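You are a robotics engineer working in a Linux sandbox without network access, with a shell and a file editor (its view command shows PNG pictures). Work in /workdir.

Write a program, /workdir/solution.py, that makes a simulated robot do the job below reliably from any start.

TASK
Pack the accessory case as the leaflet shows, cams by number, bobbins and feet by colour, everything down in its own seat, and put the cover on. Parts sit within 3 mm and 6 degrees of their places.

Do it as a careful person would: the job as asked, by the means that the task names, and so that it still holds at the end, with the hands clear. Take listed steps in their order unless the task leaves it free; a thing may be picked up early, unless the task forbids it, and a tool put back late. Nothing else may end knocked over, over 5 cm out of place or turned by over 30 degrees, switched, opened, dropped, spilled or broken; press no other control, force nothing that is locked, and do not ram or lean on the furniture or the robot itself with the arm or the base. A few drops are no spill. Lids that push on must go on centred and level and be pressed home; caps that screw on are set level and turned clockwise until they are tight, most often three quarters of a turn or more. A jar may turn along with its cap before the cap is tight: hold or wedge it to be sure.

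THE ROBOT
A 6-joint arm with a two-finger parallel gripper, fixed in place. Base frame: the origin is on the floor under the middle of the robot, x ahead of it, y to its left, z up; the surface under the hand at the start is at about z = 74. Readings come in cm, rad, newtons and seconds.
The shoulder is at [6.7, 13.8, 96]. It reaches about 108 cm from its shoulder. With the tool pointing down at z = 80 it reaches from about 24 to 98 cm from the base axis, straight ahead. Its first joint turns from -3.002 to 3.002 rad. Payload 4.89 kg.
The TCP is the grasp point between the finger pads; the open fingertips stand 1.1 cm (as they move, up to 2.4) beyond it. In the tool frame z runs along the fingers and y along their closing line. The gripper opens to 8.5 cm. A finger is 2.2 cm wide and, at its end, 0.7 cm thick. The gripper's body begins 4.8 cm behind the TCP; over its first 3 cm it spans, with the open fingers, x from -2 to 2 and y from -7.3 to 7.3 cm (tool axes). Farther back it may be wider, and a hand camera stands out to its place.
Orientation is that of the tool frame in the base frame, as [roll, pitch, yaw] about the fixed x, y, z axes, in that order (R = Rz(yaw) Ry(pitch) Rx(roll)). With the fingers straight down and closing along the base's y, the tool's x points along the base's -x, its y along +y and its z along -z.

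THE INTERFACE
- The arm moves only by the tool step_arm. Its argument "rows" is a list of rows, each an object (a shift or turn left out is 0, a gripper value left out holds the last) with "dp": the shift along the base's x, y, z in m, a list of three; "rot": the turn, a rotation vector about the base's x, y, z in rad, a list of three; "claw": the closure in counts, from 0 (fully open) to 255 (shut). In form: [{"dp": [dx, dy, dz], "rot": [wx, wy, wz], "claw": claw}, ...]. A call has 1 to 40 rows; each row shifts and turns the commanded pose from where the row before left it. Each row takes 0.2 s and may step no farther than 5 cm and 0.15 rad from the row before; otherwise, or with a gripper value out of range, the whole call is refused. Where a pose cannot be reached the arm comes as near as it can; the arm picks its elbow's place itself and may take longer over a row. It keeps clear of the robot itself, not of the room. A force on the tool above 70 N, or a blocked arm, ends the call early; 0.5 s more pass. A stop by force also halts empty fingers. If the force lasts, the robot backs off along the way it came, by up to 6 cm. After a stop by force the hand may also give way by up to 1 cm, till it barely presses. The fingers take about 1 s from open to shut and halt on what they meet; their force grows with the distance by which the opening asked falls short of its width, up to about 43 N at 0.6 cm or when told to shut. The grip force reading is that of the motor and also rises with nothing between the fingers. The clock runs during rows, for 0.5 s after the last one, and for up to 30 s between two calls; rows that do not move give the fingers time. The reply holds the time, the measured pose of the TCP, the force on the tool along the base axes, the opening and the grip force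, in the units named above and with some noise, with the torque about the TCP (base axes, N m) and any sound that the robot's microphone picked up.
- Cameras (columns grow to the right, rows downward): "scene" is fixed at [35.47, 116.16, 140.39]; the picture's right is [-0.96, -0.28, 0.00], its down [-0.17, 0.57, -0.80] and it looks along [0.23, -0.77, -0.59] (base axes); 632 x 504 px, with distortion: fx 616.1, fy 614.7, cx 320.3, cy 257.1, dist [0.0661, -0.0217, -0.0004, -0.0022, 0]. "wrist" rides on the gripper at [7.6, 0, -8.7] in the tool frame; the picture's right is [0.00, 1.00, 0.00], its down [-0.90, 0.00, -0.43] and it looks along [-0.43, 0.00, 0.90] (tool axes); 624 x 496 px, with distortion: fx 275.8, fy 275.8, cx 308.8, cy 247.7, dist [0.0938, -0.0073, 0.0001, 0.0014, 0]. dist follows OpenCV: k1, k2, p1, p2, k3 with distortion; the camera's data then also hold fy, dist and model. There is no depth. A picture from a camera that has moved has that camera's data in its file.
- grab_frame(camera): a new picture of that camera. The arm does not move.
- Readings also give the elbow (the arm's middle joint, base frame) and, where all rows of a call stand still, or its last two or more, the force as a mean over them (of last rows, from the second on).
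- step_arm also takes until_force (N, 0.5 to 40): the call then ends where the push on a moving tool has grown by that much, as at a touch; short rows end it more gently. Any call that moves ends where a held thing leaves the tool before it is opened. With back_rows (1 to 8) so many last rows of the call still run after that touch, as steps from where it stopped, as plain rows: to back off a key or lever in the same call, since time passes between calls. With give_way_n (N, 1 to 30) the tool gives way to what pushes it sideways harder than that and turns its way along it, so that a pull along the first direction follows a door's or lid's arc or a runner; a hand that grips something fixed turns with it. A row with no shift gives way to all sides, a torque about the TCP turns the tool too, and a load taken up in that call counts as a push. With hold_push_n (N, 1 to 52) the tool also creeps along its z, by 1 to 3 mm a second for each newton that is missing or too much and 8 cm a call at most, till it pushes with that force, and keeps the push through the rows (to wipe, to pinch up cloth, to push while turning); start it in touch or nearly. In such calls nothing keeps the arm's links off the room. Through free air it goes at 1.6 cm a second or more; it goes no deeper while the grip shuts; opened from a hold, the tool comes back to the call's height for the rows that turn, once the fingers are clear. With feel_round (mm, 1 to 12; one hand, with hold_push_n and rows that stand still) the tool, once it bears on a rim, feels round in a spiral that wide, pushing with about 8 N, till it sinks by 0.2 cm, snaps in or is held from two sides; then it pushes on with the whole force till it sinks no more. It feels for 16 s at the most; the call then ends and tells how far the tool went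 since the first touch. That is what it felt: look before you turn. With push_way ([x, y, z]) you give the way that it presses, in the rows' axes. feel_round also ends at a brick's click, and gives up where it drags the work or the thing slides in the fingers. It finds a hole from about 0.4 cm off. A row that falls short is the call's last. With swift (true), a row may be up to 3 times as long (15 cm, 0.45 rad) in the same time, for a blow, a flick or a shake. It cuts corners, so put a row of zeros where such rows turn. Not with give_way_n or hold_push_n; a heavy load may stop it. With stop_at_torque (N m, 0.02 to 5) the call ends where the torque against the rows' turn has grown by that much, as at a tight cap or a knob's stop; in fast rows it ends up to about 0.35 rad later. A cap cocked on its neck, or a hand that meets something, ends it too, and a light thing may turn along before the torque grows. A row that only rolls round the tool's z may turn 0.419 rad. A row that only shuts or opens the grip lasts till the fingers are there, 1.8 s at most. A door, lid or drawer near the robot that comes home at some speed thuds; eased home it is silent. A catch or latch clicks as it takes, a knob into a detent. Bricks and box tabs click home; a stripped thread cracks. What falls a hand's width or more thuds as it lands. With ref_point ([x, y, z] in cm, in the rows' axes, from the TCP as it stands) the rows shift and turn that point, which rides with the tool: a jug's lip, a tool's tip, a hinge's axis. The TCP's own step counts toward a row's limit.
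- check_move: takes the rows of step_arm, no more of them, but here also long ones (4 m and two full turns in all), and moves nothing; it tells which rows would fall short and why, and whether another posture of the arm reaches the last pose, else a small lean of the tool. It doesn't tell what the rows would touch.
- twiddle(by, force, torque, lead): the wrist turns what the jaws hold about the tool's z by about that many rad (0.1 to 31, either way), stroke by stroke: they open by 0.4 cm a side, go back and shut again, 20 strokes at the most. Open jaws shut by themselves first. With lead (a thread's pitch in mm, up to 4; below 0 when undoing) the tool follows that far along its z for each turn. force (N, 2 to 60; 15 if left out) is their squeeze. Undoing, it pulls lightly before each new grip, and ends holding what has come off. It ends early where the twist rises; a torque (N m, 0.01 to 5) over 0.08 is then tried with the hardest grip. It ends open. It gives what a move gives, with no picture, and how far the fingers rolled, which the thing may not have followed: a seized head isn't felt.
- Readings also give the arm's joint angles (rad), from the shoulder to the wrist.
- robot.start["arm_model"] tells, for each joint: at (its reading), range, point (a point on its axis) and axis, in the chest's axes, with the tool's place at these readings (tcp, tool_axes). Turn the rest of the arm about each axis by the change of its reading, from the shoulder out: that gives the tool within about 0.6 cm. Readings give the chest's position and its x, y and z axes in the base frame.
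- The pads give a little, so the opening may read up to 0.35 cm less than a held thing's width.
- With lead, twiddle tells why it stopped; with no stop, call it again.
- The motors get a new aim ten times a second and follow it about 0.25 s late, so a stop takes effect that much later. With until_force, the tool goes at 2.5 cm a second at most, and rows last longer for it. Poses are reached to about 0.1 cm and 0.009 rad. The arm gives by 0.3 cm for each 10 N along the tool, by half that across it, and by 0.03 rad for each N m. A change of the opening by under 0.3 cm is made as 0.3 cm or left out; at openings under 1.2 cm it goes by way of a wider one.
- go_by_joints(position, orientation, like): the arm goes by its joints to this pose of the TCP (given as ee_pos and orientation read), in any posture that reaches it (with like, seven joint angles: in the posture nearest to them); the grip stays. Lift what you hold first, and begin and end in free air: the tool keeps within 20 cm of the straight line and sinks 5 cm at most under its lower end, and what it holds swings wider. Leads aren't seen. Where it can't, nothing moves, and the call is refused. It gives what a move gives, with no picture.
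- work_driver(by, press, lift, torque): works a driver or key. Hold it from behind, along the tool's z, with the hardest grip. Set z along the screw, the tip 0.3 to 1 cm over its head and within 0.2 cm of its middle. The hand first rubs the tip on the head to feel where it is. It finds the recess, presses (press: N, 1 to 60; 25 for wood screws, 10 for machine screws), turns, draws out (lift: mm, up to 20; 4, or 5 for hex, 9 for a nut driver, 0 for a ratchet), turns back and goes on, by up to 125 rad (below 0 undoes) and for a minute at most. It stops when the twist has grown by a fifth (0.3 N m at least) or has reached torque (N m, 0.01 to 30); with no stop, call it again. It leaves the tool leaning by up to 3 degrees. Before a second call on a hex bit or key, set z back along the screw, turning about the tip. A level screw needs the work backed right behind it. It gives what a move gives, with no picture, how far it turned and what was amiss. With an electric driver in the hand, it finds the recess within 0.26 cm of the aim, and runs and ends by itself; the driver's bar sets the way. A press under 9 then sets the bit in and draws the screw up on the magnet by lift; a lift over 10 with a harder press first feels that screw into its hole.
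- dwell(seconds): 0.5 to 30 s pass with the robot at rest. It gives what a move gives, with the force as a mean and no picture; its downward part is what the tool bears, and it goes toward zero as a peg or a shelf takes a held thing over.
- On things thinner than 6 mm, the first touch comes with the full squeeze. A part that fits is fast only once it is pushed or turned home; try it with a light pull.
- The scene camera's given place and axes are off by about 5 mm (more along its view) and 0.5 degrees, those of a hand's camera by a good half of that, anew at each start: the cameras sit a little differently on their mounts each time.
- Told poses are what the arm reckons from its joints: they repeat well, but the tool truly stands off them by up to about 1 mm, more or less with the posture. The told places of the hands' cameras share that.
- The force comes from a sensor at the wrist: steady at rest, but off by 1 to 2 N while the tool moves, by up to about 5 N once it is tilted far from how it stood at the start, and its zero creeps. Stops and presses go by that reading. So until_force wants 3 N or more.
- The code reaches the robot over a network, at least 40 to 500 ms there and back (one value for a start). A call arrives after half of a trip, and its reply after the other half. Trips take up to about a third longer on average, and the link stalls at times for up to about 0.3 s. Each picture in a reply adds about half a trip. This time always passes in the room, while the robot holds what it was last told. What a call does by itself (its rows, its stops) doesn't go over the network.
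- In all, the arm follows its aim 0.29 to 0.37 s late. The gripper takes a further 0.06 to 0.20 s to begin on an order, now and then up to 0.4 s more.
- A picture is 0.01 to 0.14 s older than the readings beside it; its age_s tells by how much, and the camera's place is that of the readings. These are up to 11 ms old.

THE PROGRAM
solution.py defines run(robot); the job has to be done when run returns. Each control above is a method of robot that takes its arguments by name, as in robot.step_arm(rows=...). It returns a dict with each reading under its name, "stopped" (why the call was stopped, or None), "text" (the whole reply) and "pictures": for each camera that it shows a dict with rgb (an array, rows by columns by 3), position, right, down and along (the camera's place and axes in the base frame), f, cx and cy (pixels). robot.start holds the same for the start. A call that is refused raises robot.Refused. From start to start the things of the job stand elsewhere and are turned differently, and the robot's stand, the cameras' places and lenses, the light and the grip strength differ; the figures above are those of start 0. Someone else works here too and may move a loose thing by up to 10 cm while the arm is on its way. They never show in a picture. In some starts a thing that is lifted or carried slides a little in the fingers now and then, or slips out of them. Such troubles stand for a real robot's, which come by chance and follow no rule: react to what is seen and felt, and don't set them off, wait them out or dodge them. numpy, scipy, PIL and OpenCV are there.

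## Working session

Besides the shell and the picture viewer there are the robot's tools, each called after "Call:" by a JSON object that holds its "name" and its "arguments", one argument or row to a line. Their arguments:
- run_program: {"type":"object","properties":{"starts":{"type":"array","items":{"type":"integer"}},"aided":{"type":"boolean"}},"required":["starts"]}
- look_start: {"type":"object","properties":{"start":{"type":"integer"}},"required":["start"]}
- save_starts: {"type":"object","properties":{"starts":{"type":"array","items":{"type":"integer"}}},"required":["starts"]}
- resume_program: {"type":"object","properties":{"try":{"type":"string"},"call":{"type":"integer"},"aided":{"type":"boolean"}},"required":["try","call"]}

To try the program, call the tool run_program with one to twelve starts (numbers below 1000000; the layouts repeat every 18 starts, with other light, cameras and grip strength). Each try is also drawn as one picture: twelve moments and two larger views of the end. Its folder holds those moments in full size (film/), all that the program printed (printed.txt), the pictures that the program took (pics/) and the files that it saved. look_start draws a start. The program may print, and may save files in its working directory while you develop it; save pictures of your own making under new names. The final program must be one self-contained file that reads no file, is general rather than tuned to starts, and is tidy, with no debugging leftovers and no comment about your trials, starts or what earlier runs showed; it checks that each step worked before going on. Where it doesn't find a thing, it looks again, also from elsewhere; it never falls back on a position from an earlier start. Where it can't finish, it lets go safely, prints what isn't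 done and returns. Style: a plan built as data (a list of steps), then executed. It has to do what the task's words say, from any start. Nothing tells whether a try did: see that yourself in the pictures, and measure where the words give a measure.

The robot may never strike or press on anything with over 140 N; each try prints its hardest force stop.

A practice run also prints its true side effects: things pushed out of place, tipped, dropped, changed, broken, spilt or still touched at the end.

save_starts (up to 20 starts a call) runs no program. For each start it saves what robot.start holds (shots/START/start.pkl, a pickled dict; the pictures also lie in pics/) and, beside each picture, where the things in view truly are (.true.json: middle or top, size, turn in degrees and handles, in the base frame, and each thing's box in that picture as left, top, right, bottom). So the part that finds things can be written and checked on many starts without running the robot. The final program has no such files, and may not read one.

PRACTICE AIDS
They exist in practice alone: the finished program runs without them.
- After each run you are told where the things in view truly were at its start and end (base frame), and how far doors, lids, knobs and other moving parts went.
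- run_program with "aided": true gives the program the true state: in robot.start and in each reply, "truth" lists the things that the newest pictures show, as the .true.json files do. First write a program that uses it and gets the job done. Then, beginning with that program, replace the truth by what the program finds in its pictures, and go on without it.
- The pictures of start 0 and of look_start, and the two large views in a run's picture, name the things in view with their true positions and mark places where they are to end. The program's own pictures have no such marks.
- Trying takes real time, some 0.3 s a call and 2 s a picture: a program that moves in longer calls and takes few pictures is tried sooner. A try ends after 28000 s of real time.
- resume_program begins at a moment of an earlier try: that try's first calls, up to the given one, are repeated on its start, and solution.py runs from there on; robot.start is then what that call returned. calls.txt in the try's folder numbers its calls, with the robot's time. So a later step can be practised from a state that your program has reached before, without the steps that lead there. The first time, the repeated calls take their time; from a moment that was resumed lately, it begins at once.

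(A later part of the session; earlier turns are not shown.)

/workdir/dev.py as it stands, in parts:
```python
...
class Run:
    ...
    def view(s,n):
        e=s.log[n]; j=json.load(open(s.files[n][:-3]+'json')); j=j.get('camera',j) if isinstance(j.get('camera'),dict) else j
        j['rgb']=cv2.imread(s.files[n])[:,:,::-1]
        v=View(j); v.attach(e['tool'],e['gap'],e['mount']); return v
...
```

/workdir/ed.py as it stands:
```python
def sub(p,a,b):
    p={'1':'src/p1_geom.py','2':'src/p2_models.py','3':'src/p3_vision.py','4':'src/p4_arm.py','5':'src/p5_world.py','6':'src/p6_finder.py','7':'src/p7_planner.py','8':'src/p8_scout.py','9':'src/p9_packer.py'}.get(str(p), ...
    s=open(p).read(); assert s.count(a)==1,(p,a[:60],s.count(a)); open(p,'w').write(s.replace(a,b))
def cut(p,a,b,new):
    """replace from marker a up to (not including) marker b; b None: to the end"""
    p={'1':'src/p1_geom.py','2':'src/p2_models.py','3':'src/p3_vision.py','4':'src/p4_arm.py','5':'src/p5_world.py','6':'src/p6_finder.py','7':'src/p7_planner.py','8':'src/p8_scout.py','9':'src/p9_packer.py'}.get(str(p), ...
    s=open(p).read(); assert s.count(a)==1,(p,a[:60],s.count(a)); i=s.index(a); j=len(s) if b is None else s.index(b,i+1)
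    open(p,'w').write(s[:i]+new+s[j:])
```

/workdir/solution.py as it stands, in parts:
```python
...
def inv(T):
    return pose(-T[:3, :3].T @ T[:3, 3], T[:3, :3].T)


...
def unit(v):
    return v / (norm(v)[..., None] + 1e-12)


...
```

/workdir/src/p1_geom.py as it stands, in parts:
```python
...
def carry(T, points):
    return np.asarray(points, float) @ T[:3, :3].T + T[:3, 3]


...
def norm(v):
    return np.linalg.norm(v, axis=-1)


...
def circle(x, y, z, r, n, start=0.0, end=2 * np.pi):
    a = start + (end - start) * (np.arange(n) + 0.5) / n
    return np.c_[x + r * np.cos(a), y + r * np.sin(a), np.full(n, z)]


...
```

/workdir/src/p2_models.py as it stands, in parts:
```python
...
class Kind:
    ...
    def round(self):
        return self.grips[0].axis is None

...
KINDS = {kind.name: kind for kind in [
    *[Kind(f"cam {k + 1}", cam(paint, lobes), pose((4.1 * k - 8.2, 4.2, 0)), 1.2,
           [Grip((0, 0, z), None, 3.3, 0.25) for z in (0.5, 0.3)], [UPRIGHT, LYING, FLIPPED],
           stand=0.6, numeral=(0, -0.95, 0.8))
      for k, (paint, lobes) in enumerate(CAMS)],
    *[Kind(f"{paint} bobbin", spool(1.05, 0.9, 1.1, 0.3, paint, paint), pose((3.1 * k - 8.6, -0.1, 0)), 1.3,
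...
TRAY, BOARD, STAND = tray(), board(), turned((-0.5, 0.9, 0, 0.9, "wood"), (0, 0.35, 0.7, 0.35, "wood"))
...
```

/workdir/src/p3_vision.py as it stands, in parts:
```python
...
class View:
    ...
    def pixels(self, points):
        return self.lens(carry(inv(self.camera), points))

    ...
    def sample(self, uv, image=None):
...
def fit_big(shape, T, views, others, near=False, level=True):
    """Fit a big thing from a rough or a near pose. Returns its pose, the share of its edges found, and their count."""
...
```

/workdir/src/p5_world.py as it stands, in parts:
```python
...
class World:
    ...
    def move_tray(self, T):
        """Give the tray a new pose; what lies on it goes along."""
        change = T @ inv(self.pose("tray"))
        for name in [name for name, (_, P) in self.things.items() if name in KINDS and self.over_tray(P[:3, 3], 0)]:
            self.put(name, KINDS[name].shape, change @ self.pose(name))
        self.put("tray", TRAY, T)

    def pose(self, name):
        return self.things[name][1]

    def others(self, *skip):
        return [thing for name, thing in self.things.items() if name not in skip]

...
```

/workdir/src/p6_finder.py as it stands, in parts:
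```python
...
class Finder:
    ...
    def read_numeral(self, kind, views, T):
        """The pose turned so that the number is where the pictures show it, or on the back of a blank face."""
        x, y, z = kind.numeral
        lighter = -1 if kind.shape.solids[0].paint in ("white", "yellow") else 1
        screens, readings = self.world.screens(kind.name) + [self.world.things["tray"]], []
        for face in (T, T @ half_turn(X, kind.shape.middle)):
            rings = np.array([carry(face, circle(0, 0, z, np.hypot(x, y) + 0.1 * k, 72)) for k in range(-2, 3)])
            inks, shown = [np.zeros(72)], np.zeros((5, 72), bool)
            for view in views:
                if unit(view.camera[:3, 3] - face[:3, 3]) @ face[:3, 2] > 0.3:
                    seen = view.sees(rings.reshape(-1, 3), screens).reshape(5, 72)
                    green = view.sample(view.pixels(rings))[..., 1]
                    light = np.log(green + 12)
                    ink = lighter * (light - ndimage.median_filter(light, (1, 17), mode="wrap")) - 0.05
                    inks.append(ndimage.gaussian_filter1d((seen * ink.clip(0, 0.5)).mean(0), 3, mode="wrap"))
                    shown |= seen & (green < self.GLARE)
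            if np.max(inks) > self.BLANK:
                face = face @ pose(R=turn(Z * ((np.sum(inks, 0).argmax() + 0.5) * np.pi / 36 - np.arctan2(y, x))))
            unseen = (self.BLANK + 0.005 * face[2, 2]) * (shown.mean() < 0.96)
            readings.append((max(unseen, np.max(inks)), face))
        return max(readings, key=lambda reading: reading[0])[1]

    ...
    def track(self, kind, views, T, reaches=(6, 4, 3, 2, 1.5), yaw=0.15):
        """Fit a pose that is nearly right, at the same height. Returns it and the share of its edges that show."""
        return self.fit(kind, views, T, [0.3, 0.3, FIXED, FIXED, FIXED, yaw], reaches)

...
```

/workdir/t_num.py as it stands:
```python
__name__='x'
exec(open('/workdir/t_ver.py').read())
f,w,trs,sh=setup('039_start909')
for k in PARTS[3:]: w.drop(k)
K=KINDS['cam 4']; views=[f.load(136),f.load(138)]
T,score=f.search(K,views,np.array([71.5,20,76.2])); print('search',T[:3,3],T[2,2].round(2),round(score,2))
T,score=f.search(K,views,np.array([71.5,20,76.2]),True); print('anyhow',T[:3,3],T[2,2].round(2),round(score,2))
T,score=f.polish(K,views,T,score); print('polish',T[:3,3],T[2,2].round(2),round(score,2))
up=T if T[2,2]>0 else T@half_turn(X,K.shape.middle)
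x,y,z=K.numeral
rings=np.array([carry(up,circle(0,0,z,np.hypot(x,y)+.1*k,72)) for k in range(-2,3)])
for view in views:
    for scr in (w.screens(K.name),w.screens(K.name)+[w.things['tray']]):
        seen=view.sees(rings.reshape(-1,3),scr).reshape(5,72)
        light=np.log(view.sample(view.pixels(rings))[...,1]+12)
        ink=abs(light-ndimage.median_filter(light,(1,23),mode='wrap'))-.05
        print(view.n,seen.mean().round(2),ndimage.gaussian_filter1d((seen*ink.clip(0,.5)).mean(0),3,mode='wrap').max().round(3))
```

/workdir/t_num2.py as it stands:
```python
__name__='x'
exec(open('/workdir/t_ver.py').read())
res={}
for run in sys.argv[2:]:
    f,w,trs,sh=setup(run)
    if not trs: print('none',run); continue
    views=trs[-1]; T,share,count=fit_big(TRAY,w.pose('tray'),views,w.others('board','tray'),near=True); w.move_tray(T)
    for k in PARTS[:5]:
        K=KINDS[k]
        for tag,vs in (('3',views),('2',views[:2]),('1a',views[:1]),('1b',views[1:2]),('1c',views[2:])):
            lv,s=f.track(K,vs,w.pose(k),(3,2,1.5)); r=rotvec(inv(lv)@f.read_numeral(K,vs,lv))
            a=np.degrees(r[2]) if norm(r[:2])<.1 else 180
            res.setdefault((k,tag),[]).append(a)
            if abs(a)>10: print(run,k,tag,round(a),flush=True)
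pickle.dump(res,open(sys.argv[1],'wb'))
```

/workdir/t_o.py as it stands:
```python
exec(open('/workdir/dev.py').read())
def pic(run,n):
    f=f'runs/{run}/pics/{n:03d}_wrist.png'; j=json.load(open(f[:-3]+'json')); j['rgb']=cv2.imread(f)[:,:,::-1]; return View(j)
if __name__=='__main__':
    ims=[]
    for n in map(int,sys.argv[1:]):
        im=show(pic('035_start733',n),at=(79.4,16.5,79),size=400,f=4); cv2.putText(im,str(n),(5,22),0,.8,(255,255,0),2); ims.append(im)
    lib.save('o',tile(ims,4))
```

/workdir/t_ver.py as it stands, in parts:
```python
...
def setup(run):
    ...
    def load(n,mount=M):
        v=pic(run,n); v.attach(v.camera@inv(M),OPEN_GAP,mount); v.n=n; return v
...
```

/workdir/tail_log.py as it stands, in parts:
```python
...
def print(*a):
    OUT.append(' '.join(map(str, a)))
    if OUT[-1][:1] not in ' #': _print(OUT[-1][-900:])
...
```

View /workdir/pics/end_a.png

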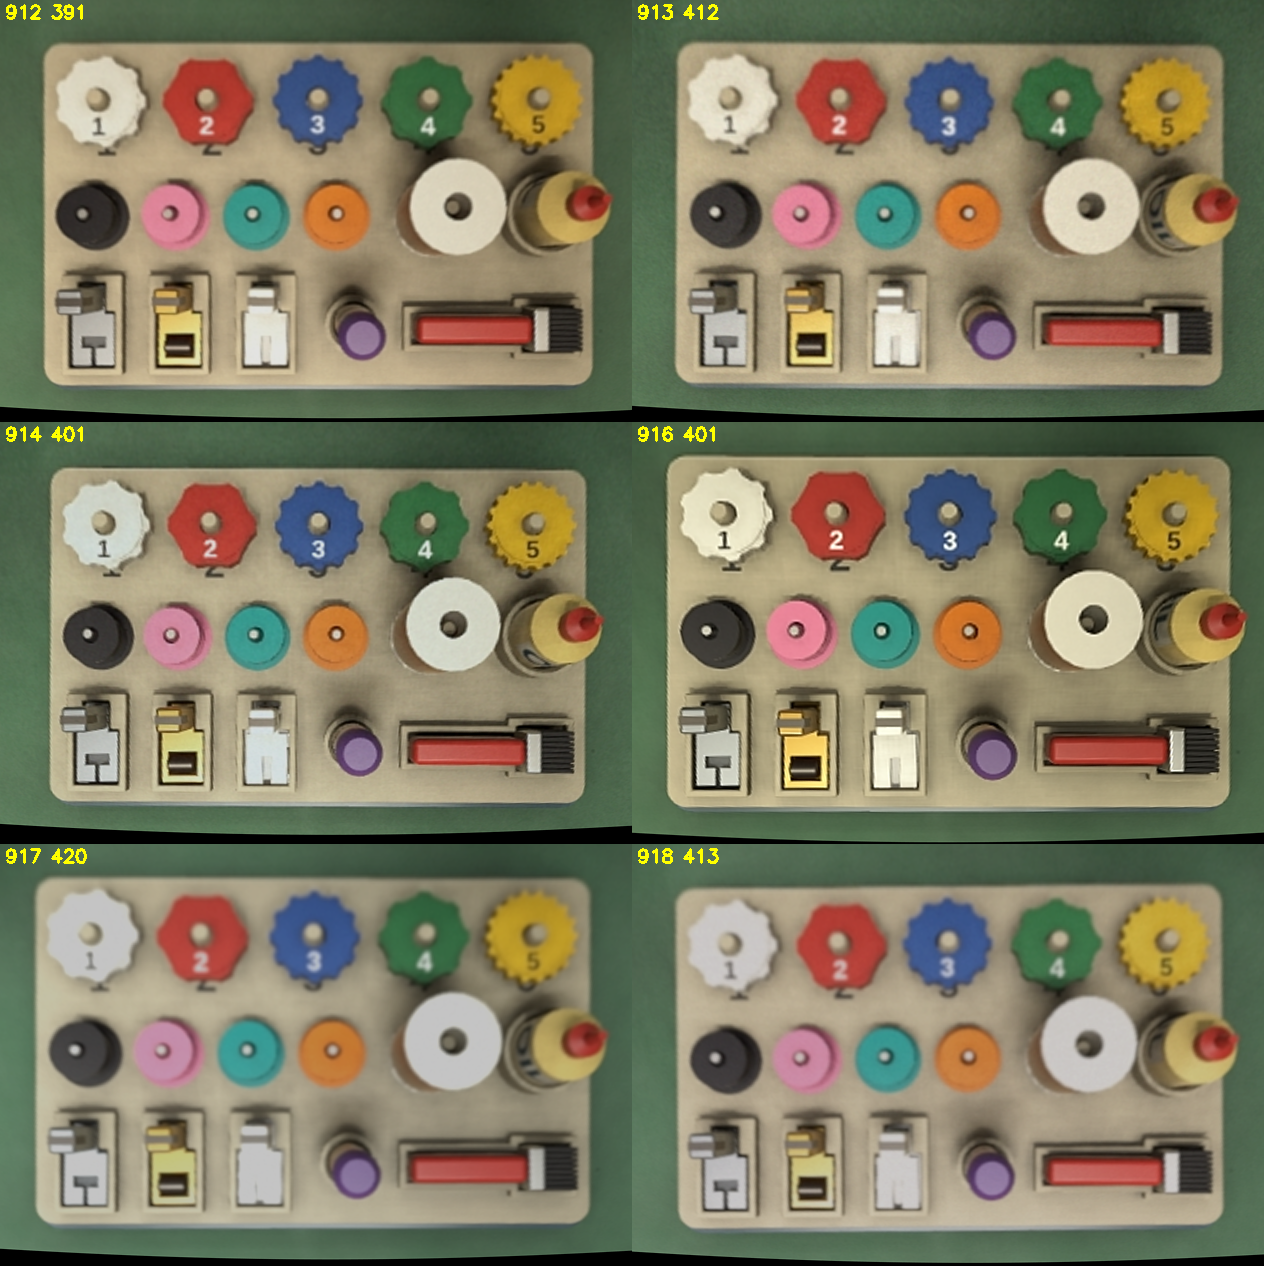

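View /workdir/pics/end_b.png

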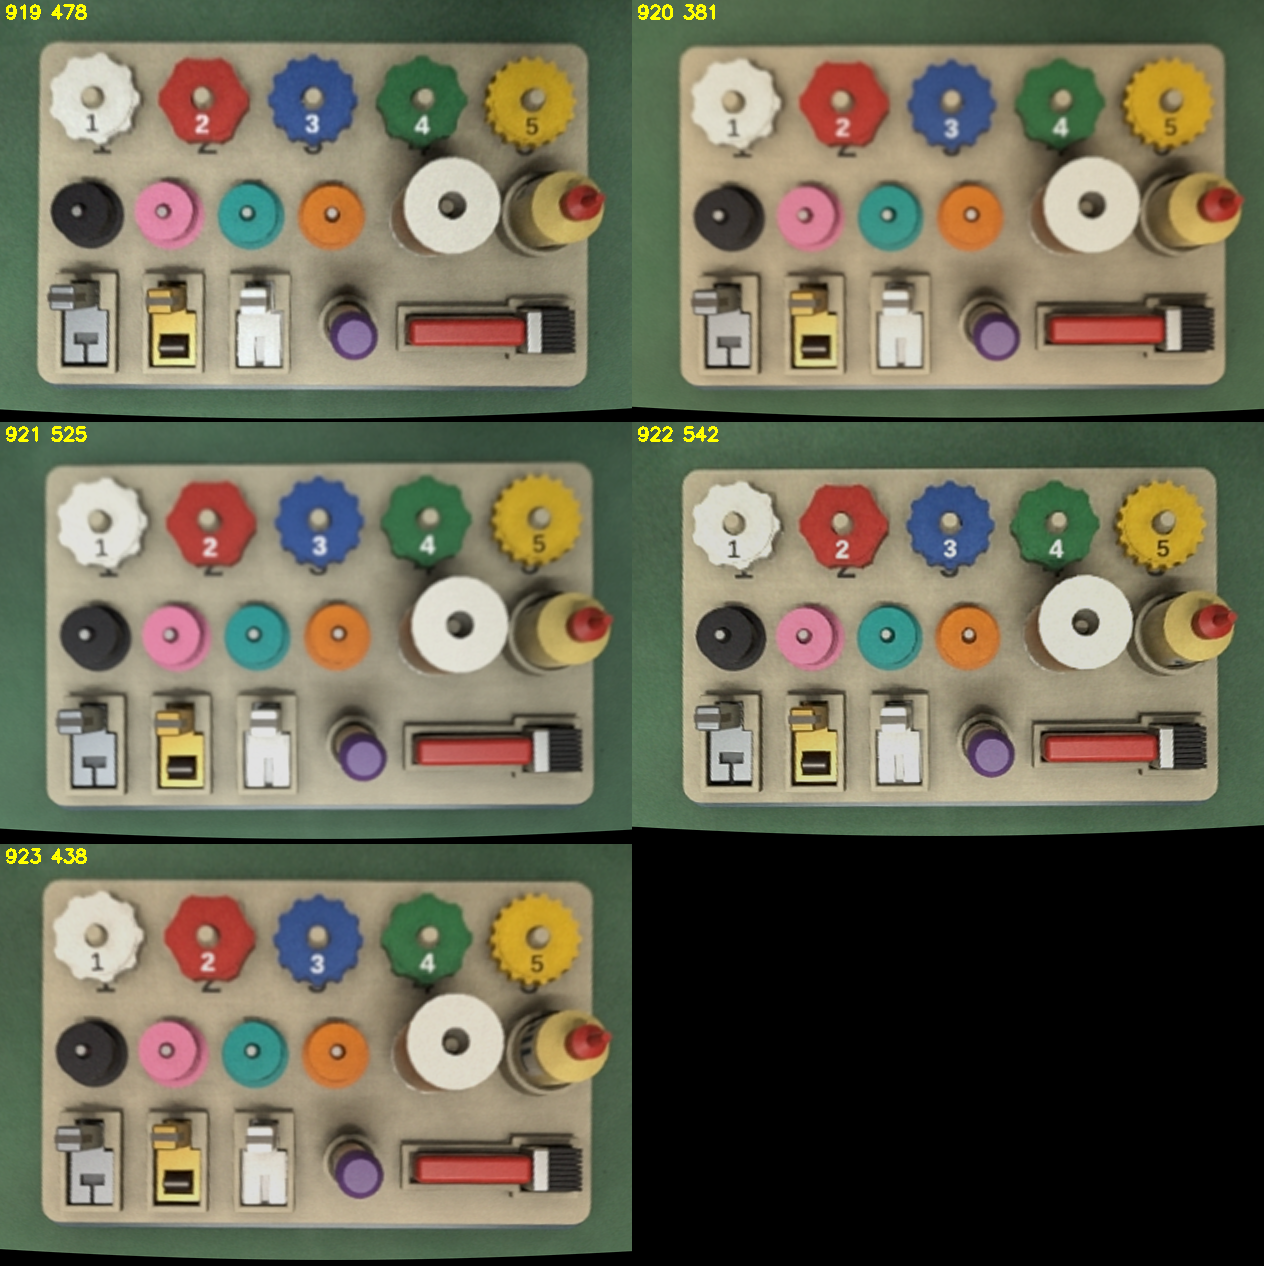

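```bash
cd /workdir && export OMP_NUM_THREADS=1 OPENBLAS_NUM_THREADS=1 && cat > t_gl.py <<'EOF'
__name__='x'
exec(open('/workdir/t_ver.py').read())
K=KINDS['cam 1']
for run in sys.argv[1:]:
    f,w,trs,sh=setup(run)
    if not trs: continue
    views=trs[-1]; T,share,count=fit_big(TRAY,w.pose('tray'),views,w.others('board','tray'),near=True); w.move_tray(T)
    S,s=f.track(K,views,w.pose('cam 1'),(3,2,1.5)); out=[]
    rings=np.array([carry(S,circle(0,0,.8,.95+.1*k,72)) for k in range(-2,3)])
    for v in views:
        g=v.sample(v.pixels(rings))[...,1]; L=np.log(g+12); ink=-(L-ndimage.median_filter(L,(1,17),mode='wrap'))-.05
        out.append('d%.0f sat%.2f ink%.3f'%(norm(v.camera[:3,3]-S[:3,3]),(g>248).mean(),ndimage.gaussian_filter1d(ink.clip(0,.5).mean(0),3,mode='wrap').max()))
    print(run,' | '.join(out),flush=True)
EOF
(python t_gl.py $(ls runs | grep -E "^(035|039)_start") > /tmp/g1.txt 2>&1 &); python t_gl.py $(ls runs | grep -E "^043_start" | grep -v 915) > /tmp/g2.txt 2>&1; sleep 25; cat /tmp/g1.txt /tmp/g2.txt | grep -E "sat0.[3-9]|sat1"; python - <<'EOF'
import pickle, numpy as np
from scipy import ndimage
rows=pickle.load(open('/tmp/ink0.pkl','rb'))+pickle.load(open('/tmp/ink1.pkl','rb'))
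out=[]
for r in rows:
    if r['k']=='cam 1' and r['up'] and r['seen'][:,50:58].all():
        g=r['rgb'][...,1]; L=np.log(g+12); ink=-(L-ndimage.median_filter(L,(1,17),mode='wrap'))-.05
        if (g>248).mean()>.3: out.append((round(r['dist']),round((g>248).mean(),2),ndimage.gaussian_filter1d(ink.clip(0,.5).mean(0),3,mode='wrap').max().round(3)))
print(' '.join('%d/%.2f/%.3f'%o for o in sorted(out)))
EOF
```

```text
035_start727 d22 sat0.00 ink0.146 | d28 sat0.91 ink0.095 | d24 sat0.00 ink0.123
035_start728 d22 sat0.00 ink0.148 | d28 sat0.54 ink0.117 | d24 sat0.93 ink0.157
035_start729 d22 sat0.00 ink0.158 | d27 sat0.91 ink0.088 | d24 sat0.00 ink0.138
035_start730 d22 sat0.24 ink0.137 | d28 sat0.93 ink0.055 | d24 sat0.93 ink0.095
035_start731 d22 sat0.00 ink0.152 | d28 sat0.00 ink0.126 | d24 sat0.33 ink0.136
035_start736 d22 sat0.30 ink0.137 | d28 sat0.89 ink0.090 | d24 sat0.94 ink0.056
035_start737 d22 sat0.00 ink0.140 | d28 sat0.90 ink0.103 | d24 sat0.51 ink0.144
039_start901 d22 sat0.00 ink0.140 | d28 sat0.01 ink0.109 | d24 sat0.93 ink0.121
039_start902 d22 sat0.00 ink0.154 | d28 sat0.31 ink0.131 | d24 sat0.93 ink0.156
039_start903 d22 sat0.00 ink0.141 | d27 sat0.90 ink0.093 | d24 sat0.94 ink0.082
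039_start904 d22 sat0.00 ink0.140 | d28 sat0.00 ink0.085 | d24 sat0.93 ink0.119
039_start906 d22 sat0.30 ink0.146 | d28 sat0.89 ink0.121 | d24 sat0.94 ink0.109
039_start908 d22 sat0.00 ink0.141 | d27 sat0.00 ink0.077 | d24 sat0.92 ink0.115
043_start913 d22 sat0.00 ink0.129 | d28 sat0.59 ink0.081 | d24 sat0.00 ink0.112
043_start914 d22 sat0.00 ink0.158 | d27 sat0.89 ink0.119 | d24 sat0.13 ink0.137
043_start916 d22 sat0.00 ink0.160 | d27 sat0.55 ink0.141 | d24 sat0.00 ink0.144
043_start917 d22 sat0.21 ink0.117 | d28 sat0.94 ink0.015 | d24 sat0.94 ink0.055
043_start918 d22 sat0.00 ink0.121 | d28 sat0.00 ink0.066 | d24 sat0.78 ink0.089
043_start921 d22 sat0.00 ink0.131 | d28 sat0.00 ink0.078 | d24 sat0.93 ink0.099
043_start922 d22 sat0.00 ink0.155 | d27 sat0.00 ink0.109 | d24 sat0.93 ink0.133
043_start923 d22 sat0.00 ink0.133 | d28 sat0.00 ink0.090 | d24 sat0.80 ink0.122
14/0.31/0.130 17/0.64/0.148 17/0.94/0.105 18/0.46/0.115 18/0.89/0.150 20/0.93/0.115 22/0.31/0.136 22/0.69/0.136 22/0.73/0.065 22/0.93/0.130 22/0.94/0.128 23/0.93/0.077 24/0.36/0.120 24/0.93/0.085 24/0.94/0.051 24/0.94/0.077 25/0.90/0.062 25/0.91/0.079 26/0.88/0.110 26/0.89/0.086 27/0.94/0.137 29/0.88/0.144 30/0.56/0.068 30/0.63/0.128 30/0.76/0.084 30/0.79/0.049 30/0.92/0.084 30/0.93/0.100 31/0.45/0.110 31/0.84/0.143 31/0.86/0.134 31/0.90/0.072 31/0.90/0.074 31/0.91/0.088 31/0.92/0.097 31/0.92/0.113 31/0.93/0.063 31/0.93/0.117 31/0.94/0.041 32/0.63/0.135 32/0.91/0.071 32/0.92/0.054 32/0.93/0.116 36/0.66/0.110 36/0.92/0.135 37/0.90/0.137 37/0.91/0.140
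```

```bash
cd /workdir && export OMP_NUM_THREADS=1 OPENBLAS_NUM_THREADS=1 && python - <<'EOF'
from ed import *
sub(6,"""        \"\"\"The pose turned so that the number is where the pictures show it, or on the back of a blank face.\"\"\"
""","""        \"\"\"The pose turned so that the number is where the pictures show it, or on the back of a blank face.

        Glare can wash a number out, so a glaring face counts as blank only when it is seen from close by.
        \"\"\"
""")
sub(6,"""                if unit(view.camera[:3, 3] - face[:3, 3]) @ face[:3, 2] > 0.3:
""","""                eye = carry(inv(face), view.camera[:3, 3])
                if unit(eye)[2] > 0.3:
""")
sub(6,"shown |= seen & (green < self.GLARE)\n","shown |= seen & ((green < self.GLARE) | (norm(eye) < 28 * unit(eye)[2]))\n")
EOF
./mk tail_z.py; awk 'length>120' solution.py; sed -n 259,293p src/p6_finder.py; python t_915.py | grep -v "^[0-9(]"; python t_num.py | head -3; python t_num2.py /tmp/x.pkl 035_start737 039_start909 043_start917 043_start918 035_start730; cp solution.py final_candidate_6.py; rm -rf src_bak_0600; cp -r src src_bak_0600; md5sum solution.py
```

```text
    def read_numeral(self, kind, views, T):
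        """The pose turned so that the number is where the pictures show it, or on the back of a blank face.

        Glare can wash a number out, so a glaring face counts as blank only when it is seen from close by.
        """
        x, y, z = kind.numeral
        lighter = -1 if kind.shape.solids[0].paint in ("white", "yellow") else 1
        screens, readings = self.world.screens(kind.name) + [self.world.things["tray"]], []
        for face in (T, T @ half_turn(X, kind.shape.middle)):
            rings = np.array([carry(face, circle(0, 0, z, np.hypot(x, y) + 0.1 * k, 72)) for k in range(-2, 3)])
            inks, shown = [np.zeros(72)], np.zeros((5, 72), bool)
            for view in views:
                eye = carry(inv(face), view.camera[:3, 3])
                if unit(eye)[2] > 0.3:
                    seen = view.sees(rings.reshape(-1, 3), screens).reshape(5, 72)
                    green = view.sample(view.pixels(rings))[..., 1]
                    light = np.log(green + 12)
                    ink = lighter * (light - ndimage.median_filter(light, (1, 17), mode="wrap")) - 0.05
                    inks.append(ndimage.gaussian_filter1d((seen * ink.clip(0, 0.5)).mean(0), 3, mode="wrap"))
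                    shown |= seen & ((green < self.GLARE) | (norm(eye) < 28 * unit(eye)[2]))
            if np.max(inks) > self.BLANK:
                face = face @ pose(R=turn(Z * ((np.sum(inks, 0).argmax() + 0.5) * np.pi / 36 - np.arctan2(y, x))))
            unseen = (self.BLANK + 0.005 * face[2, 2]) * (shown.mean() < 0.96)
            readings.append((max(unseen, np.max(inks)), face))
        return max(readings, key=lambda reading: reading[0])[1]

    def numeral_suits(self, kind, views, T):
        """False where the pictures show that a cam is turned otherwise than T has it, or has the other face up."""
        return kind.numeral is None or norm(rotvec(inv(T) @ self.read_numeral(kind, views, T))) < 0.25

    def numeral_hidden(self, kind, views, T):
        """Whether the pictures leave open how a cam is turned."""
        return kind.numeral is not None and self.numeral_suits(kind, views, T @ half_turn(Z, 0 * Z))

    def window_suits(self, kind, views, T):
search [81.08  5.48 76.25] 1.0 0.67
[15, 23, 2]
hidden True -90.08706239037191
cam 2 0.67 1.0 -90.0 False
cam 3 0.64 1.0 -90.0 False
cam 4 0.68 1.0 -90.0 False
cam 5 0.69 1.0 -90.0 False
search [71.74 23.78 77.66] -1.0 0.68
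anyhow [71.74 23.78 77.67] -1.0 0.69
polish [71.74 23.78 77.67] -1.0 0.69
035_start737 cam 5 3 -22
035_start737 cam 5 2 -22
035_start737 cam 5 1a -22
035_start737 cam 5 1b -22
035_start737 cam 5 1c -22
039_start909 cam 4 3 180
039_start909 cam 4 2 180
039_start909 cam 4 1a 180
039_start909 cam 4 1b 180
039_start909 cam 4 1c 180
3252b78f38221714b5eb3350c7a62fea  solution.py
```

Call:
{"name": "run_program", "arguments": {
  "starts": [915,924,925,926,927,928,929,930,931,932,933,934]
}}

```text
start 915: the program ran to its end; ended at 794 s after 407 calls; force stops 0; side effects: none; picture: runs/044_start915/film.png
truly, at the start (base frame, cm): stitch cam middle [81.0, 5.5, 76.2], turned -90.0 degrees; stitch cam middle [74.5, 12.5, 76.2], turned -90.0 degrees; stitch cam middle [74.5, -1.5, 76.2], turned -90.0 degrees; stitch cam middle [68.0, 5.5, 76.2], turned -90.0 degrees; stitch cam middle [81.0, 12.5, 76.2], turned -90.0 degrees; wound bobbin middle [68.0, -1.5, 76.2], turned -90.0 degrees; wound bobbin middle [68.0, 12.5, 76.2], turned -90.0 degrees; wound bobbin middle [81.0, -1.5, 76.2], turned -90.0 degrees; wound bobbin middle [74.5, 5.5, 76.2], turned -90.0 degrees; zigzag foot middle [60.9, 40.1, 75.2], turned -141.0 degrees; roller foot middle [70.4, 50.1, 76.4], turned 90.0 degrees; glide foot middle [60.5, 30.4, 75.2], turned -7.0 degrees; waxed thread reel middle [90.9, 16.2, 77.3], turned -179.0 degrees; oiler middle [92.4, 3.9, 77.8], turned -70.0 degrees; needle tube middle [86.4, -2.5, 77.7], turned 31.0 degrees; race brush middle [65.4, 56.3, 75.9], turned 7.0 degrees
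truly, at the end (base frame, cm): accessory case cover middle [74.5, 29.0, 80.8], turned -90.0 degrees; accessory case base middle [74.5, 29.0, 77.7], turned -90.0 degrees; accessory case board middle [80.0, 29.0, 75.2], turned -90.0 degrees
The case is packed and its cover is on.

start 924: the program ran to its end; ended at 901 s after 418 calls; force stops 0; side effects: none; picture: runs/044_start924/film.png
truly, at the start (base frame, cm): stitch cam middle [81.0, 10.5, 76.2], turned -90.0 degrees; stitch cam middle [74.5, 17.5, 76.2], turned -90.0 degrees; stitch cam middle [74.5, 3.5, 76.2], turned -90.0 degrees; stitch cam middle [68.0, 10.5, 76.2], turned -90.0 degrees; stitch cam middle [81.0, 17.5, 76.2], turned -90.0 degrees; wound bobbin middle [68.0, 3.5, 76.2], turned -90.0 degrees; wound bobbin middle [68.0, 17.5, 76.2], turned -90.0 degrees; wound bobbin middle [81.0, 3.5, 76.2], turned -90.0 degrees; wound bobbin middle [74.5, 10.5, 76.2], turned -90.0 degrees; zigzag foot middle [60.9, 48.7, 75.2], turned 81.0 degrees; roller foot middle [68.0, 61.8, 76.4], turned -49.0 degrees; glide foot middle [62.2, 39.6, 75.2], turned 146.0 degrees; waxed thread reel middle [92.3, 23.5, 77.3], turned -60.0 degrees; oiler middle [77.8, -3.4, 77.8], turned -99.0 degrees; needle tube middle [98.0, 9.5, 74.7], turned -91.0 degrees; race brush middle [67.6, 71.1, 75.9], turned 36.0 degrees
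truly, at the end (base frame, cm): accessory case cover middle [74.5, 33.9, 80.8], turned -90.0 degrees; blue shorts middle [74.6, -19.5, 77.1], its own corners (two of the hem, then the upper outer ends) [[73.4, -25.3, 74.5], [73.8, -14.2, 74.5], [76.6, -15.6, 77.3], [78.7, -15.6, 74.5]], the middle of its top edge [72.6, -10.3, 77.8], 25% lying open; grey mending basket middle [76.0, -19.4, 77.0], turned -90.0 degrees
The case is packed and its cover is on.

start 925: the program ran to its end; ended at 884 s after 436 calls; force stops 0; side effects: none; picture: runs/044_start925/film.png
truly, at the start (base frame, cm): stitch cam middle [76.0, 10.5, 76.2], turned -90.0 degrees; stitch cam middle [69.5, 17.5, 76.2], turned -90.0 degrees; stitch cam middle [69.5, 3.5, 76.2], turned -90.0 degrees; stitch cam middle [63.0, 10.5, 76.2], turned -90.0 degrees; stitch cam middle [76.0, 17.5, 76.2], turned -90.0 degrees; wound bobbin middle [63.0, 3.5, 76.2], turned -90.0 degrees; wound bobbin middle [63.0, 17.5, 76.2], turned -90.0 degrees; wound bobbin middle [76.0, 3.5, 76.2], turned -90.0 degrees; wound bobbin middle [69.5, 10.5, 76.2], turned -90.0 degrees; zigzag foot middle [56.3, 27.3, 75.5], turned 101.0 degrees; roller foot middle [63.3, 48.3, 76.4], turned -3.0 degrees; glide foot middle [56.6, 51.0, 75.2], turned 165.0 degrees; waxed thread reel middle [84.7, 30.1, 77.3], turned 58.0 degrees; oiler middle [85.7, 3.4, 77.8], turned -54.0 degrees; needle tube middle [79.4, 0.5, 77.7], turned 58.0 degrees; race brush middle [62.1, 68.0, 75.9], turned 72.0 degrees
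truly, at the end (base frame, cm): accessory case cover middle [69.5, 34.0, 80.8], turned -90.0 degrees; accessory case base middle [69.5, 34.0, 77.7], turned -90.0 degrees; accessory case board middle [75.0, 34.0, 75.2], turned -90.0 degrees
cam 1: the fingers did not get it
brass foot: the fingers did not get it
The case is packed and its cover is on.

start 926: the program ran to its end; ended at 931 s after 426 calls; force stops 0; side effects: none; picture: runs/044_start926/film.png
truly, at the start (base frame, cm): stitch cam middle [66.0, 15.5, 76.2], turned -90.0 degrees; stitch cam middle [59.5, 22.5, 76.2], turned -90.0 degrees; stitch cam middle [59.5, 8.5, 76.2], turned -90.0 degrees; stitch cam middle [53.0, 15.5, 76.2], turned -90.0 degrees; stitch cam middle [66.0, 22.5, 76.2], turned -90.0 degrees; wound bobbin middle [53.0, 8.5, 76.2], turned -90.0 degrees; wound bobbin middle [53.0, 22.5, 76.2], turned -90.0 degrees; wound bobbin middle [66.0, 8.5, 76.2], turned -90.0 degrees; wound bobbin middle [59.5, 15.5, 76.2], turned -90.0 degrees; zigzag foot middle [43.1, 46.9, 75.2], turned -174.0 degrees; roller foot middle [44.5, 39.7, 75.2], turned 2.0 degrees; glide foot middle [51.0, 72.3, 76.4], turned -177.0 degrees; waxed thread reel middle [71.0, 32.4, 77.3], turned 41.0 degrees; oiler middle [79.3, 4.5, 77.8], turned 157.0 degrees; needle tube middle [59.3, 2.0, 77.7], turned -95.0 degrees; race brush middle [46.8, 55.6, 74.7], turned 74.0 degrees
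truly, at the end (base frame, cm): accessory case cover middle [59.5, 39.0, 80.8], turned -90.0 degrees; blue shorts middle [59.6, -14.5, 77.1], its own corners (two of the hem, then the upper outer ends) [[58.4, -20.2, 74.5], [58.8, -9.2, 74.5], [61.6, -10.5, 77.3], [63.7, -10.6, 74.5]], the middle of its top edge [57.6, -5.3, 77.8], 25% lying open; grey mending basket middle [61.0, -14.4, 77.0], turned -90.0 degrees; folded blue shorts middle [37.0, -32.2, 76.3], turned -90.0 degrees; folded blue shorts middle [35.6, -33.0, 74.7], turned -91.0 degrees
brass foot: the fingers did not get it
The case is packed and its cover is on.

start 927: the program ran to its end; ended at 1383 s after 626 calls; force stops 0; side effects: none; picture: runs/044_start927/film.png
truly, at the start (base frame, cm): stitch cam middle [76.0, 5.5, 76.2], turned -90.0 degrees; stitch cam middle [69.5, 12.5, 76.2], turned -90.0 degrees; stitch cam middle [69.5, -1.5, 76.2], turned -90.0 degrees; stitch cam middle [63.0, 5.5, 76.2], turned -90.0 degrees; stitch cam middle [76.0, 12.5, 76.2], turned -90.0 degrees; wound bobbin middle [63.0, -1.5, 76.2], turned -90.0 degrees; wound bobbin middle [63.0, 12.5, 76.2], turned -90.0 degrees; wound bobbin middle [76.0, -1.5, 76.2], turned -90.0 degrees; wound bobbin middle [69.5, 5.5, 76.2], turned -90.0 degrees; zigzag foot middle [66.4, 50.1, 76.4], turned -54.0 degrees; roller foot middle [63.5, 57.4, 76.4], turned -90.0 degrees; glide foot middle [57.5, 34.5, 75.2], turned -99.0 degrees; waxed thread reel middle [87.3, 19.4, 77.3], turned -126.0 degrees; oiler middle [89.8, -2.0, 77.8], turned -14.0 degrees; needle tube middle [85.2, 5.6, 77.7], turned -92.0 degrees; race brush middle [63.5, 63.2, 75.9], turned 56.0 degrees
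truly, at the end (base frame, cm): accessory case cover middle [69.5, 29.1, 80.8], turned -90.0 degrees
cam 1: stopped in row 15: the held thing left the tool; the commanded pose is now the measured one
cam 1: the hand met something on its way down
teal bobbin: stopped in row 11: the held thing left the tool; the commanded pose is now the measured one
orange bobbin: stopped in row 13: the held thing left the tool; the commanded pose is now the measured one
brass foot: it does not go into its seat
brush: stopped in row 23: the held thing left the tool; the commanded pose is now the measured one
The case is packed and its cover is on.

start 928: the program ran to its end; ended at 963 s after 454 calls; force stops 0; side effects: none; picture: runs/044_start928/film.png
truly, at the start (base frame, cm): stitch cam middle [81.0, 5.5, 76.2], turned -90.0 degrees; stitch cam middle [74.5, 12.5, 76.2], turned -90.0 degrees; stitch cam middle [74.5, -1.5, 76.2], turned -90.0 degrees; stitch cam middle [68.0, 5.5, 76.2], turned -90.0 degrees; stitch cam middle [81.0, 12.5, 76.2], turned -90.0 degrees; wound bobbin middle [68.0, -1.5, 76.2], turned -90.0 degrees; wound bobbin middle [68.0, 12.5, 76.2], turned -90.0 degrees; wound bobbin middle [81.0, -1.5, 76.2], turned -90.0 degrees; wound bobbin middle [74.5, 5.5, 76.2], turned -90.0 degrees; zigzag foot middle [61.8, 30.8, 74.6], turned -163.0 degrees; roller foot middle [58.1, 28.0, 75.2], turned -67.0 degrees; glide foot middle [60.7, 14.7, 75.2], turned -10.0 degrees; waxed thread reel middle [91.8, 39.4, 77.3], turned -2.0 degrees; oiler middle [77.3, -8.3, 77.8], turned 0.0 degrees; needle tube middle [88.8, 4.8, 77.7], turned -173.0 degrees; race brush middle [66.5, 58.8, 75.9], turned 96.0 degrees
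truly, at the end (base frame, cm): accessory case cover middle [74.5, 29.0, 80.8], turned -90.0 degrees
brass foot: it is not where it was
The case is packed and its cover is on.

start 929: the program ran to its end; ended at 839 s after 429 calls; force stops 0; side effects: none; picture: runs/044_start929/film.png
truly, at the start (base frame, cm): stitch cam middle [81.0, 0.5, 76.2], turned -90.0 degrees; stitch cam middle [74.5, 7.5, 76.2], turned -90.0 degrees; stitch cam middle [74.5, -6.5, 76.2], turned -90.0 degrees; stitch cam middle [68.0, 0.5, 76.2], turned -90.0 degrees; stitch cam middle [81.0, 7.5, 76.2], turned -90.0 degrees; wound bobbin middle [68.0, -6.5, 76.2], turned -90.0 degrees; wound bobbin middle [68.0, 7.5, 76.2], turned -90.0 degrees; wound bobbin middle [81.0, -6.5, 76.2], turned -90.0 degrees; wound bobbin middle [74.5, 0.5, 76.2], turned -90.0 degrees; zigzag foot middle [60.8, 36.1, 75.2], turned 52.0 degrees; roller foot middle [70.7, 48.6, 76.4], turned 0.0 degrees; glide foot middle [63.5, 30.4, 75.2], turned -173.0 degrees; waxed thread reel middle [89.2, 32.8, 77.3], turned -77.0 degrees; oiler middle [77.6, -13.8, 77.8], turned -40.0 degrees; needle tube middle [91.8, -2.0, 77.7], turned 34.0 degrees; race brush middle [69.7, 40.0, 75.9], turned -43.0 degrees
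truly, at the end (base frame, cm): accessory case cover middle [74.5, 24.1, 80.8], turned -90.0 degrees; accessory case base middle [74.5, 24.0, 77.7], turned -90.0 degrees; accessory case board middle [80.0, 24.0, 75.2], turned -90.0 degrees
cam 4: stopped in row 13: the held thing left the tool; the commanded pose is now the measured one
The case is packed and its cover is on.

start 930: the program ran to its end; ended at 942 s after 416 calls; force stops 0; side effects: none; picture: runs/044_start930/film.png
truly, at the start (base frame, cm): stitch cam middle [86.0, 0.5, 76.2], turned -90.0 degrees; stitch cam middle [79.5, 7.5, 76.2], turned -90.0 degrees; stitch cam middle [79.5, -6.5, 76.2], turned -90.0 degrees; stitch cam middle [73.0, 0.5, 76.2], turned -90.0 degrees; stitch cam middle [86.0, 7.5, 76.2], turned -90.0 degrees; wound bobbin middle [73.0, -6.5, 76.2], turned -90.0 degrees; wound bobbin middle [73.0, 7.5, 76.2], turned -90.0 degrees; wound bobbin middle [86.0, -6.5, 76.2], turned -90.0 degrees; wound bobbin middle [79.5, 0.5, 76.2], turned -90.0 degrees; zigzag foot middle [76.3, 45.4, 76.4], turned 59.0 degrees; roller foot middle [73.0, 54.3, 76.4], turned -54.0 degrees; glide foot middle [66.5, 32.0, 75.2], turned -121.0 degrees; waxed thread reel middle [95.5, 20.1, 77.3], turned -136.0 degrees; oiler middle [99.1, -1.6, 77.8], turned 107.0 degrees; needle tube middle [79.3, -11.5, 77.7], turned 94.0 degrees; race brush middle [71.3, 60.2, 75.9], turned -155.0 degrees
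truly, at the end (base frame, cm): accessory case cover middle [79.6, 24.0, 80.8], turned -90.0 degrees; blue shorts middle [79.6, -29.5, 77.1], its own corners (two of the hem, then the upper outer ends) [[78.4, -35.2, 74.5], [78.8, -24.2, 74.5], [81.6, -25.5, 77.3], [83.7, -25.6, 74.5]], the middle of its top edge [77.6, -20.3, 77.8], 25% lying open; grey mending basket middle [81.0, -29.4, 77.0], turned -90.0 degrees; folded blue shorts middle [57.0, -47.2, 76.3], turned -90.0 degrees
brush: stopped in row 17: the held thing left the tool; the commanded pose is now the measured one
The case is packed and its cover is on.

start 931: the program ran to its end; ended at 847 s after 402 calls; force stops 0; side effects: none; picture: runs/044_start931/film.png
truly, at the start (base frame, cm): stitch cam middle [86.0, 0.5, 76.2], turned -90.0 degrees; stitch cam middle [79.5, 7.5, 76.2], turned -90.0 degrees; stitch cam middle [79.5, -6.5, 76.2], turned -90.0 degrees; stitch cam middle [73.0, 0.5, 76.2], turned -90.0 degrees; stitch cam middle [86.0, 7.5, 76.2], turned -90.0 degrees; wound bobbin middle [73.0, -6.5, 76.2], turned -90.0 degrees; wound bobbin middle [73.0, 7.5, 76.2], turned -90.0 degrees; wound bobbin middle [86.0, -6.5, 76.2], turned -90.0 degrees; wound bobbin middle [79.5, 0.5, 76.2], turned -90.0 degrees; zigzag foot middle [76.5, 40.8, 76.4], turned 94.0 degrees; roller foot middle [73.4, 52.4, 76.4], turned -90.0 degrees; glide foot middle [64.6, 40.7, 75.2], turned 137.0 degrees; waxed thread reel middle [96.9, 36.7, 77.3], turned -54.0 degrees; oiler middle [90.8, -1.1, 77.8], turned -178.0 degrees; needle tube middle [96.4, -1.1, 77.7], turned -90.0 degrees; race brush middle [73.7, 60.6, 75.9], turned 13.0 degrees
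truly, at the end (base frame, cm): accessory case cover middle [79.5, 24.0, 80.8], turned -90.0 degrees; blue shorts middle [79.6, -29.5, 77.1], its own corners (two of the hem, then the upper outer ends) [[78.4, -35.2, 74.5], [78.8, -24.2, 74.5], [81.6, -25.5, 77.3], [83.7, -25.6, 74.5]], the middle of its top edge [77.6, -20.3, 77.8], 25% lying open; grey mending basket middle [81.0, -29.4, 77.0], turned -90.0 degrees; folded blue shorts middle [57.0, -47.2, 76.3], turned -90.0 degrees; folded blue shorts middle [55.6, -48.0, 74.7], turned -91.0 degrees
brush: stopped in row 4: the held thing left the tool; the commanded pose is now the measured one
The case is packed and its cover is on.

start 932: the program ran to its end; ended at 962 s after 493 calls; force stops 0; side effects: none; picture: runs/044_start932/film.png
truly, at the start (base frame, cm): stitch cam middle [81.0, 0.5, 76.2], turned -90.0 degrees; stitch cam middle [74.5, 7.5, 76.2], turned -90.0 degrees; stitch cam middle [74.5, -6.5, 76.2], turned -90.0 degrees; stitch cam middle [68.0, 0.5, 76.2], turned -90.0 degrees; stitch cam middle [81.0, 7.5, 76.2], turned -90.0 degrees; wound bobbin middle [68.0, -6.5, 76.2], turned -90.0 degrees; wound bobbin middle [68.0, 7.5, 76.2], turned -90.0 degrees; wound bobbin middle [81.0, -6.5, 76.2], turned -90.0 degrees; wound bobbin middle [74.5, 0.5, 76.2], turned -90.0 degrees; zigzag foot middle [67.3, 42.9, 76.4], turned -105.0 degrees; roller foot middle [68.3, 47.4, 76.4], turned -138.0 degrees; glide foot middle [66.8, 61.6, 76.4], turned 91.0 degrees; waxed thread reel middle [87.7, 17.4, 77.3], turned -49.0 degrees; oiler middle [88.5, -3.5, 77.8], turned -90.0 degrees; needle tube middle [90.9, 0.2, 77.7], turned 139.0 degrees; race brush middle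 [69.5, 58.5, 75.9], turned 0.0 degrees
truly, at the end (base frame, cm): accessory case cover middle [74.5, 23.9, 80.8], turned -90.0 degrees; accessory case base middle [74.5, 24.0, 77.7], turned -90.0 degrees
grey foot: it does not go into its seat
The case is packed and its cover is on.

start 933: the program ran to its end; ended at 833 s after 393 calls; force stops 0; side effects: none; picture: runs/044_start933/film.png
truly, at the start (base frame, cm): stitch cam middle [81.0, 5.5, 76.2], turned -90.0 degrees; stitch cam middle [74.5, 12.5, 76.2], turned -90.0 degrees; stitch cam middle [74.5, -1.5, 76.2], turned -90.0 degrees; stitch cam middle [68.0, 5.5, 76.2], turned -90.0 degrees; stitch cam middle [81.0, 12.5, 76.2], turned -90.0 degrees; wound bobbin middle [68.0, -1.5, 76.2], turned -90.0 degrees; wound bobbin middle [68.0, 12.5, 76.2], turned -90.0 degrees; wound bobbin middle [81.0, -1.5, 76.2], turned -90.0 degrees; wound bobbin middle [74.5, 5.5, 76.2], turned -90.0 degrees; zigzag foot middle [60.9, 40.1, 75.2], turned -141.0 degrees; roller foot middle [70.4, 50.1, 76.4], turned 90.0 degrees; glide foot middle [60.5, 30.4, 75.2], turned -7.0 degrees; waxed thread reel middle [90.9, 16.2, 77.3], turned -179.0 degrees; oiler middle [92.4, 3.9, 77.8], turned -70.0 degrees; needle tube middle [86.4, -2.5, 77.7], turned 31.0 degrees; race brush middle [65.4, 56.3, 75.9], turned 7.0 degrees
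truly, at the end (base frame, cm): accessory case cover middle [74.5, 28.9, 80.8], turned -90.0 degrees
The case is packed and its cover is on.

start 934: the program ran to its end; ended at 743 s after 387 calls; force stops 0; side effects: none; picture: runs/044_start934/film.png
truly, at the start (base frame, cm): stitch cam middle [71.0, -4.5, 76.2], turned -90.0 degrees; stitch cam middle [64.5, 2.5, 76.2], turned -90.0 degrees; stitch cam middle [64.5, -11.5, 76.2], turned -90.0 degrees; stitch cam middle [58.0, -4.5, 76.2], turned -90.0 degrees; stitch cam middle [71.0, 2.5, 76.2], turned -90.0 degrees; wound bobbin middle [58.0, -11.5, 76.2], turned -90.0 degrees; wound bobbin middle [58.0, 2.5, 76.2], turned -90.0 degrees; wound bobbin middle [71.0, -11.5, 76.2], turned -90.0 degrees; wound bobbin middle [64.5, -4.5, 76.2], turned -90.0 degrees; zigzag foot middle [51.6, 33.5, 75.2], turned -17.0 degrees; roller foot middle [60.3, 56.7, 76.4], turned -73.0 degrees; glide foot middle [49.9, 8.5, 75.2], turned -81.0 degrees; waxed thread reel middle [77.4, 3.0, 77.3], turned 83.0 degrees; oiler middle [72.6, -16.3, 77.8], turned 138.0 degrees; needle tube middle [64.5, -16.6, 77.7], turned -162.0 degrees; race brush middle [56.7, 49.9, 75.9], turned -121.0 degrees
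truly, at the end (base frame, cm): accessory case cover middle [64.5, 19.0, 80.8], turned -90.0 degrees; accessory case base middle [64.5, 19.0, 77.7], turned -90.0 degrees
The case is packed and its cover is on.
```

```bash
cd /workdir && export OMP_NUM_THREADS=1 OPENBLAS_NUM_THREADS=1; python t_end.py 044 end_a 915 924 925 926 927 928; python t_end.py 044 end_b 929 930 931 932 933 934
```

```text
(no output)
```

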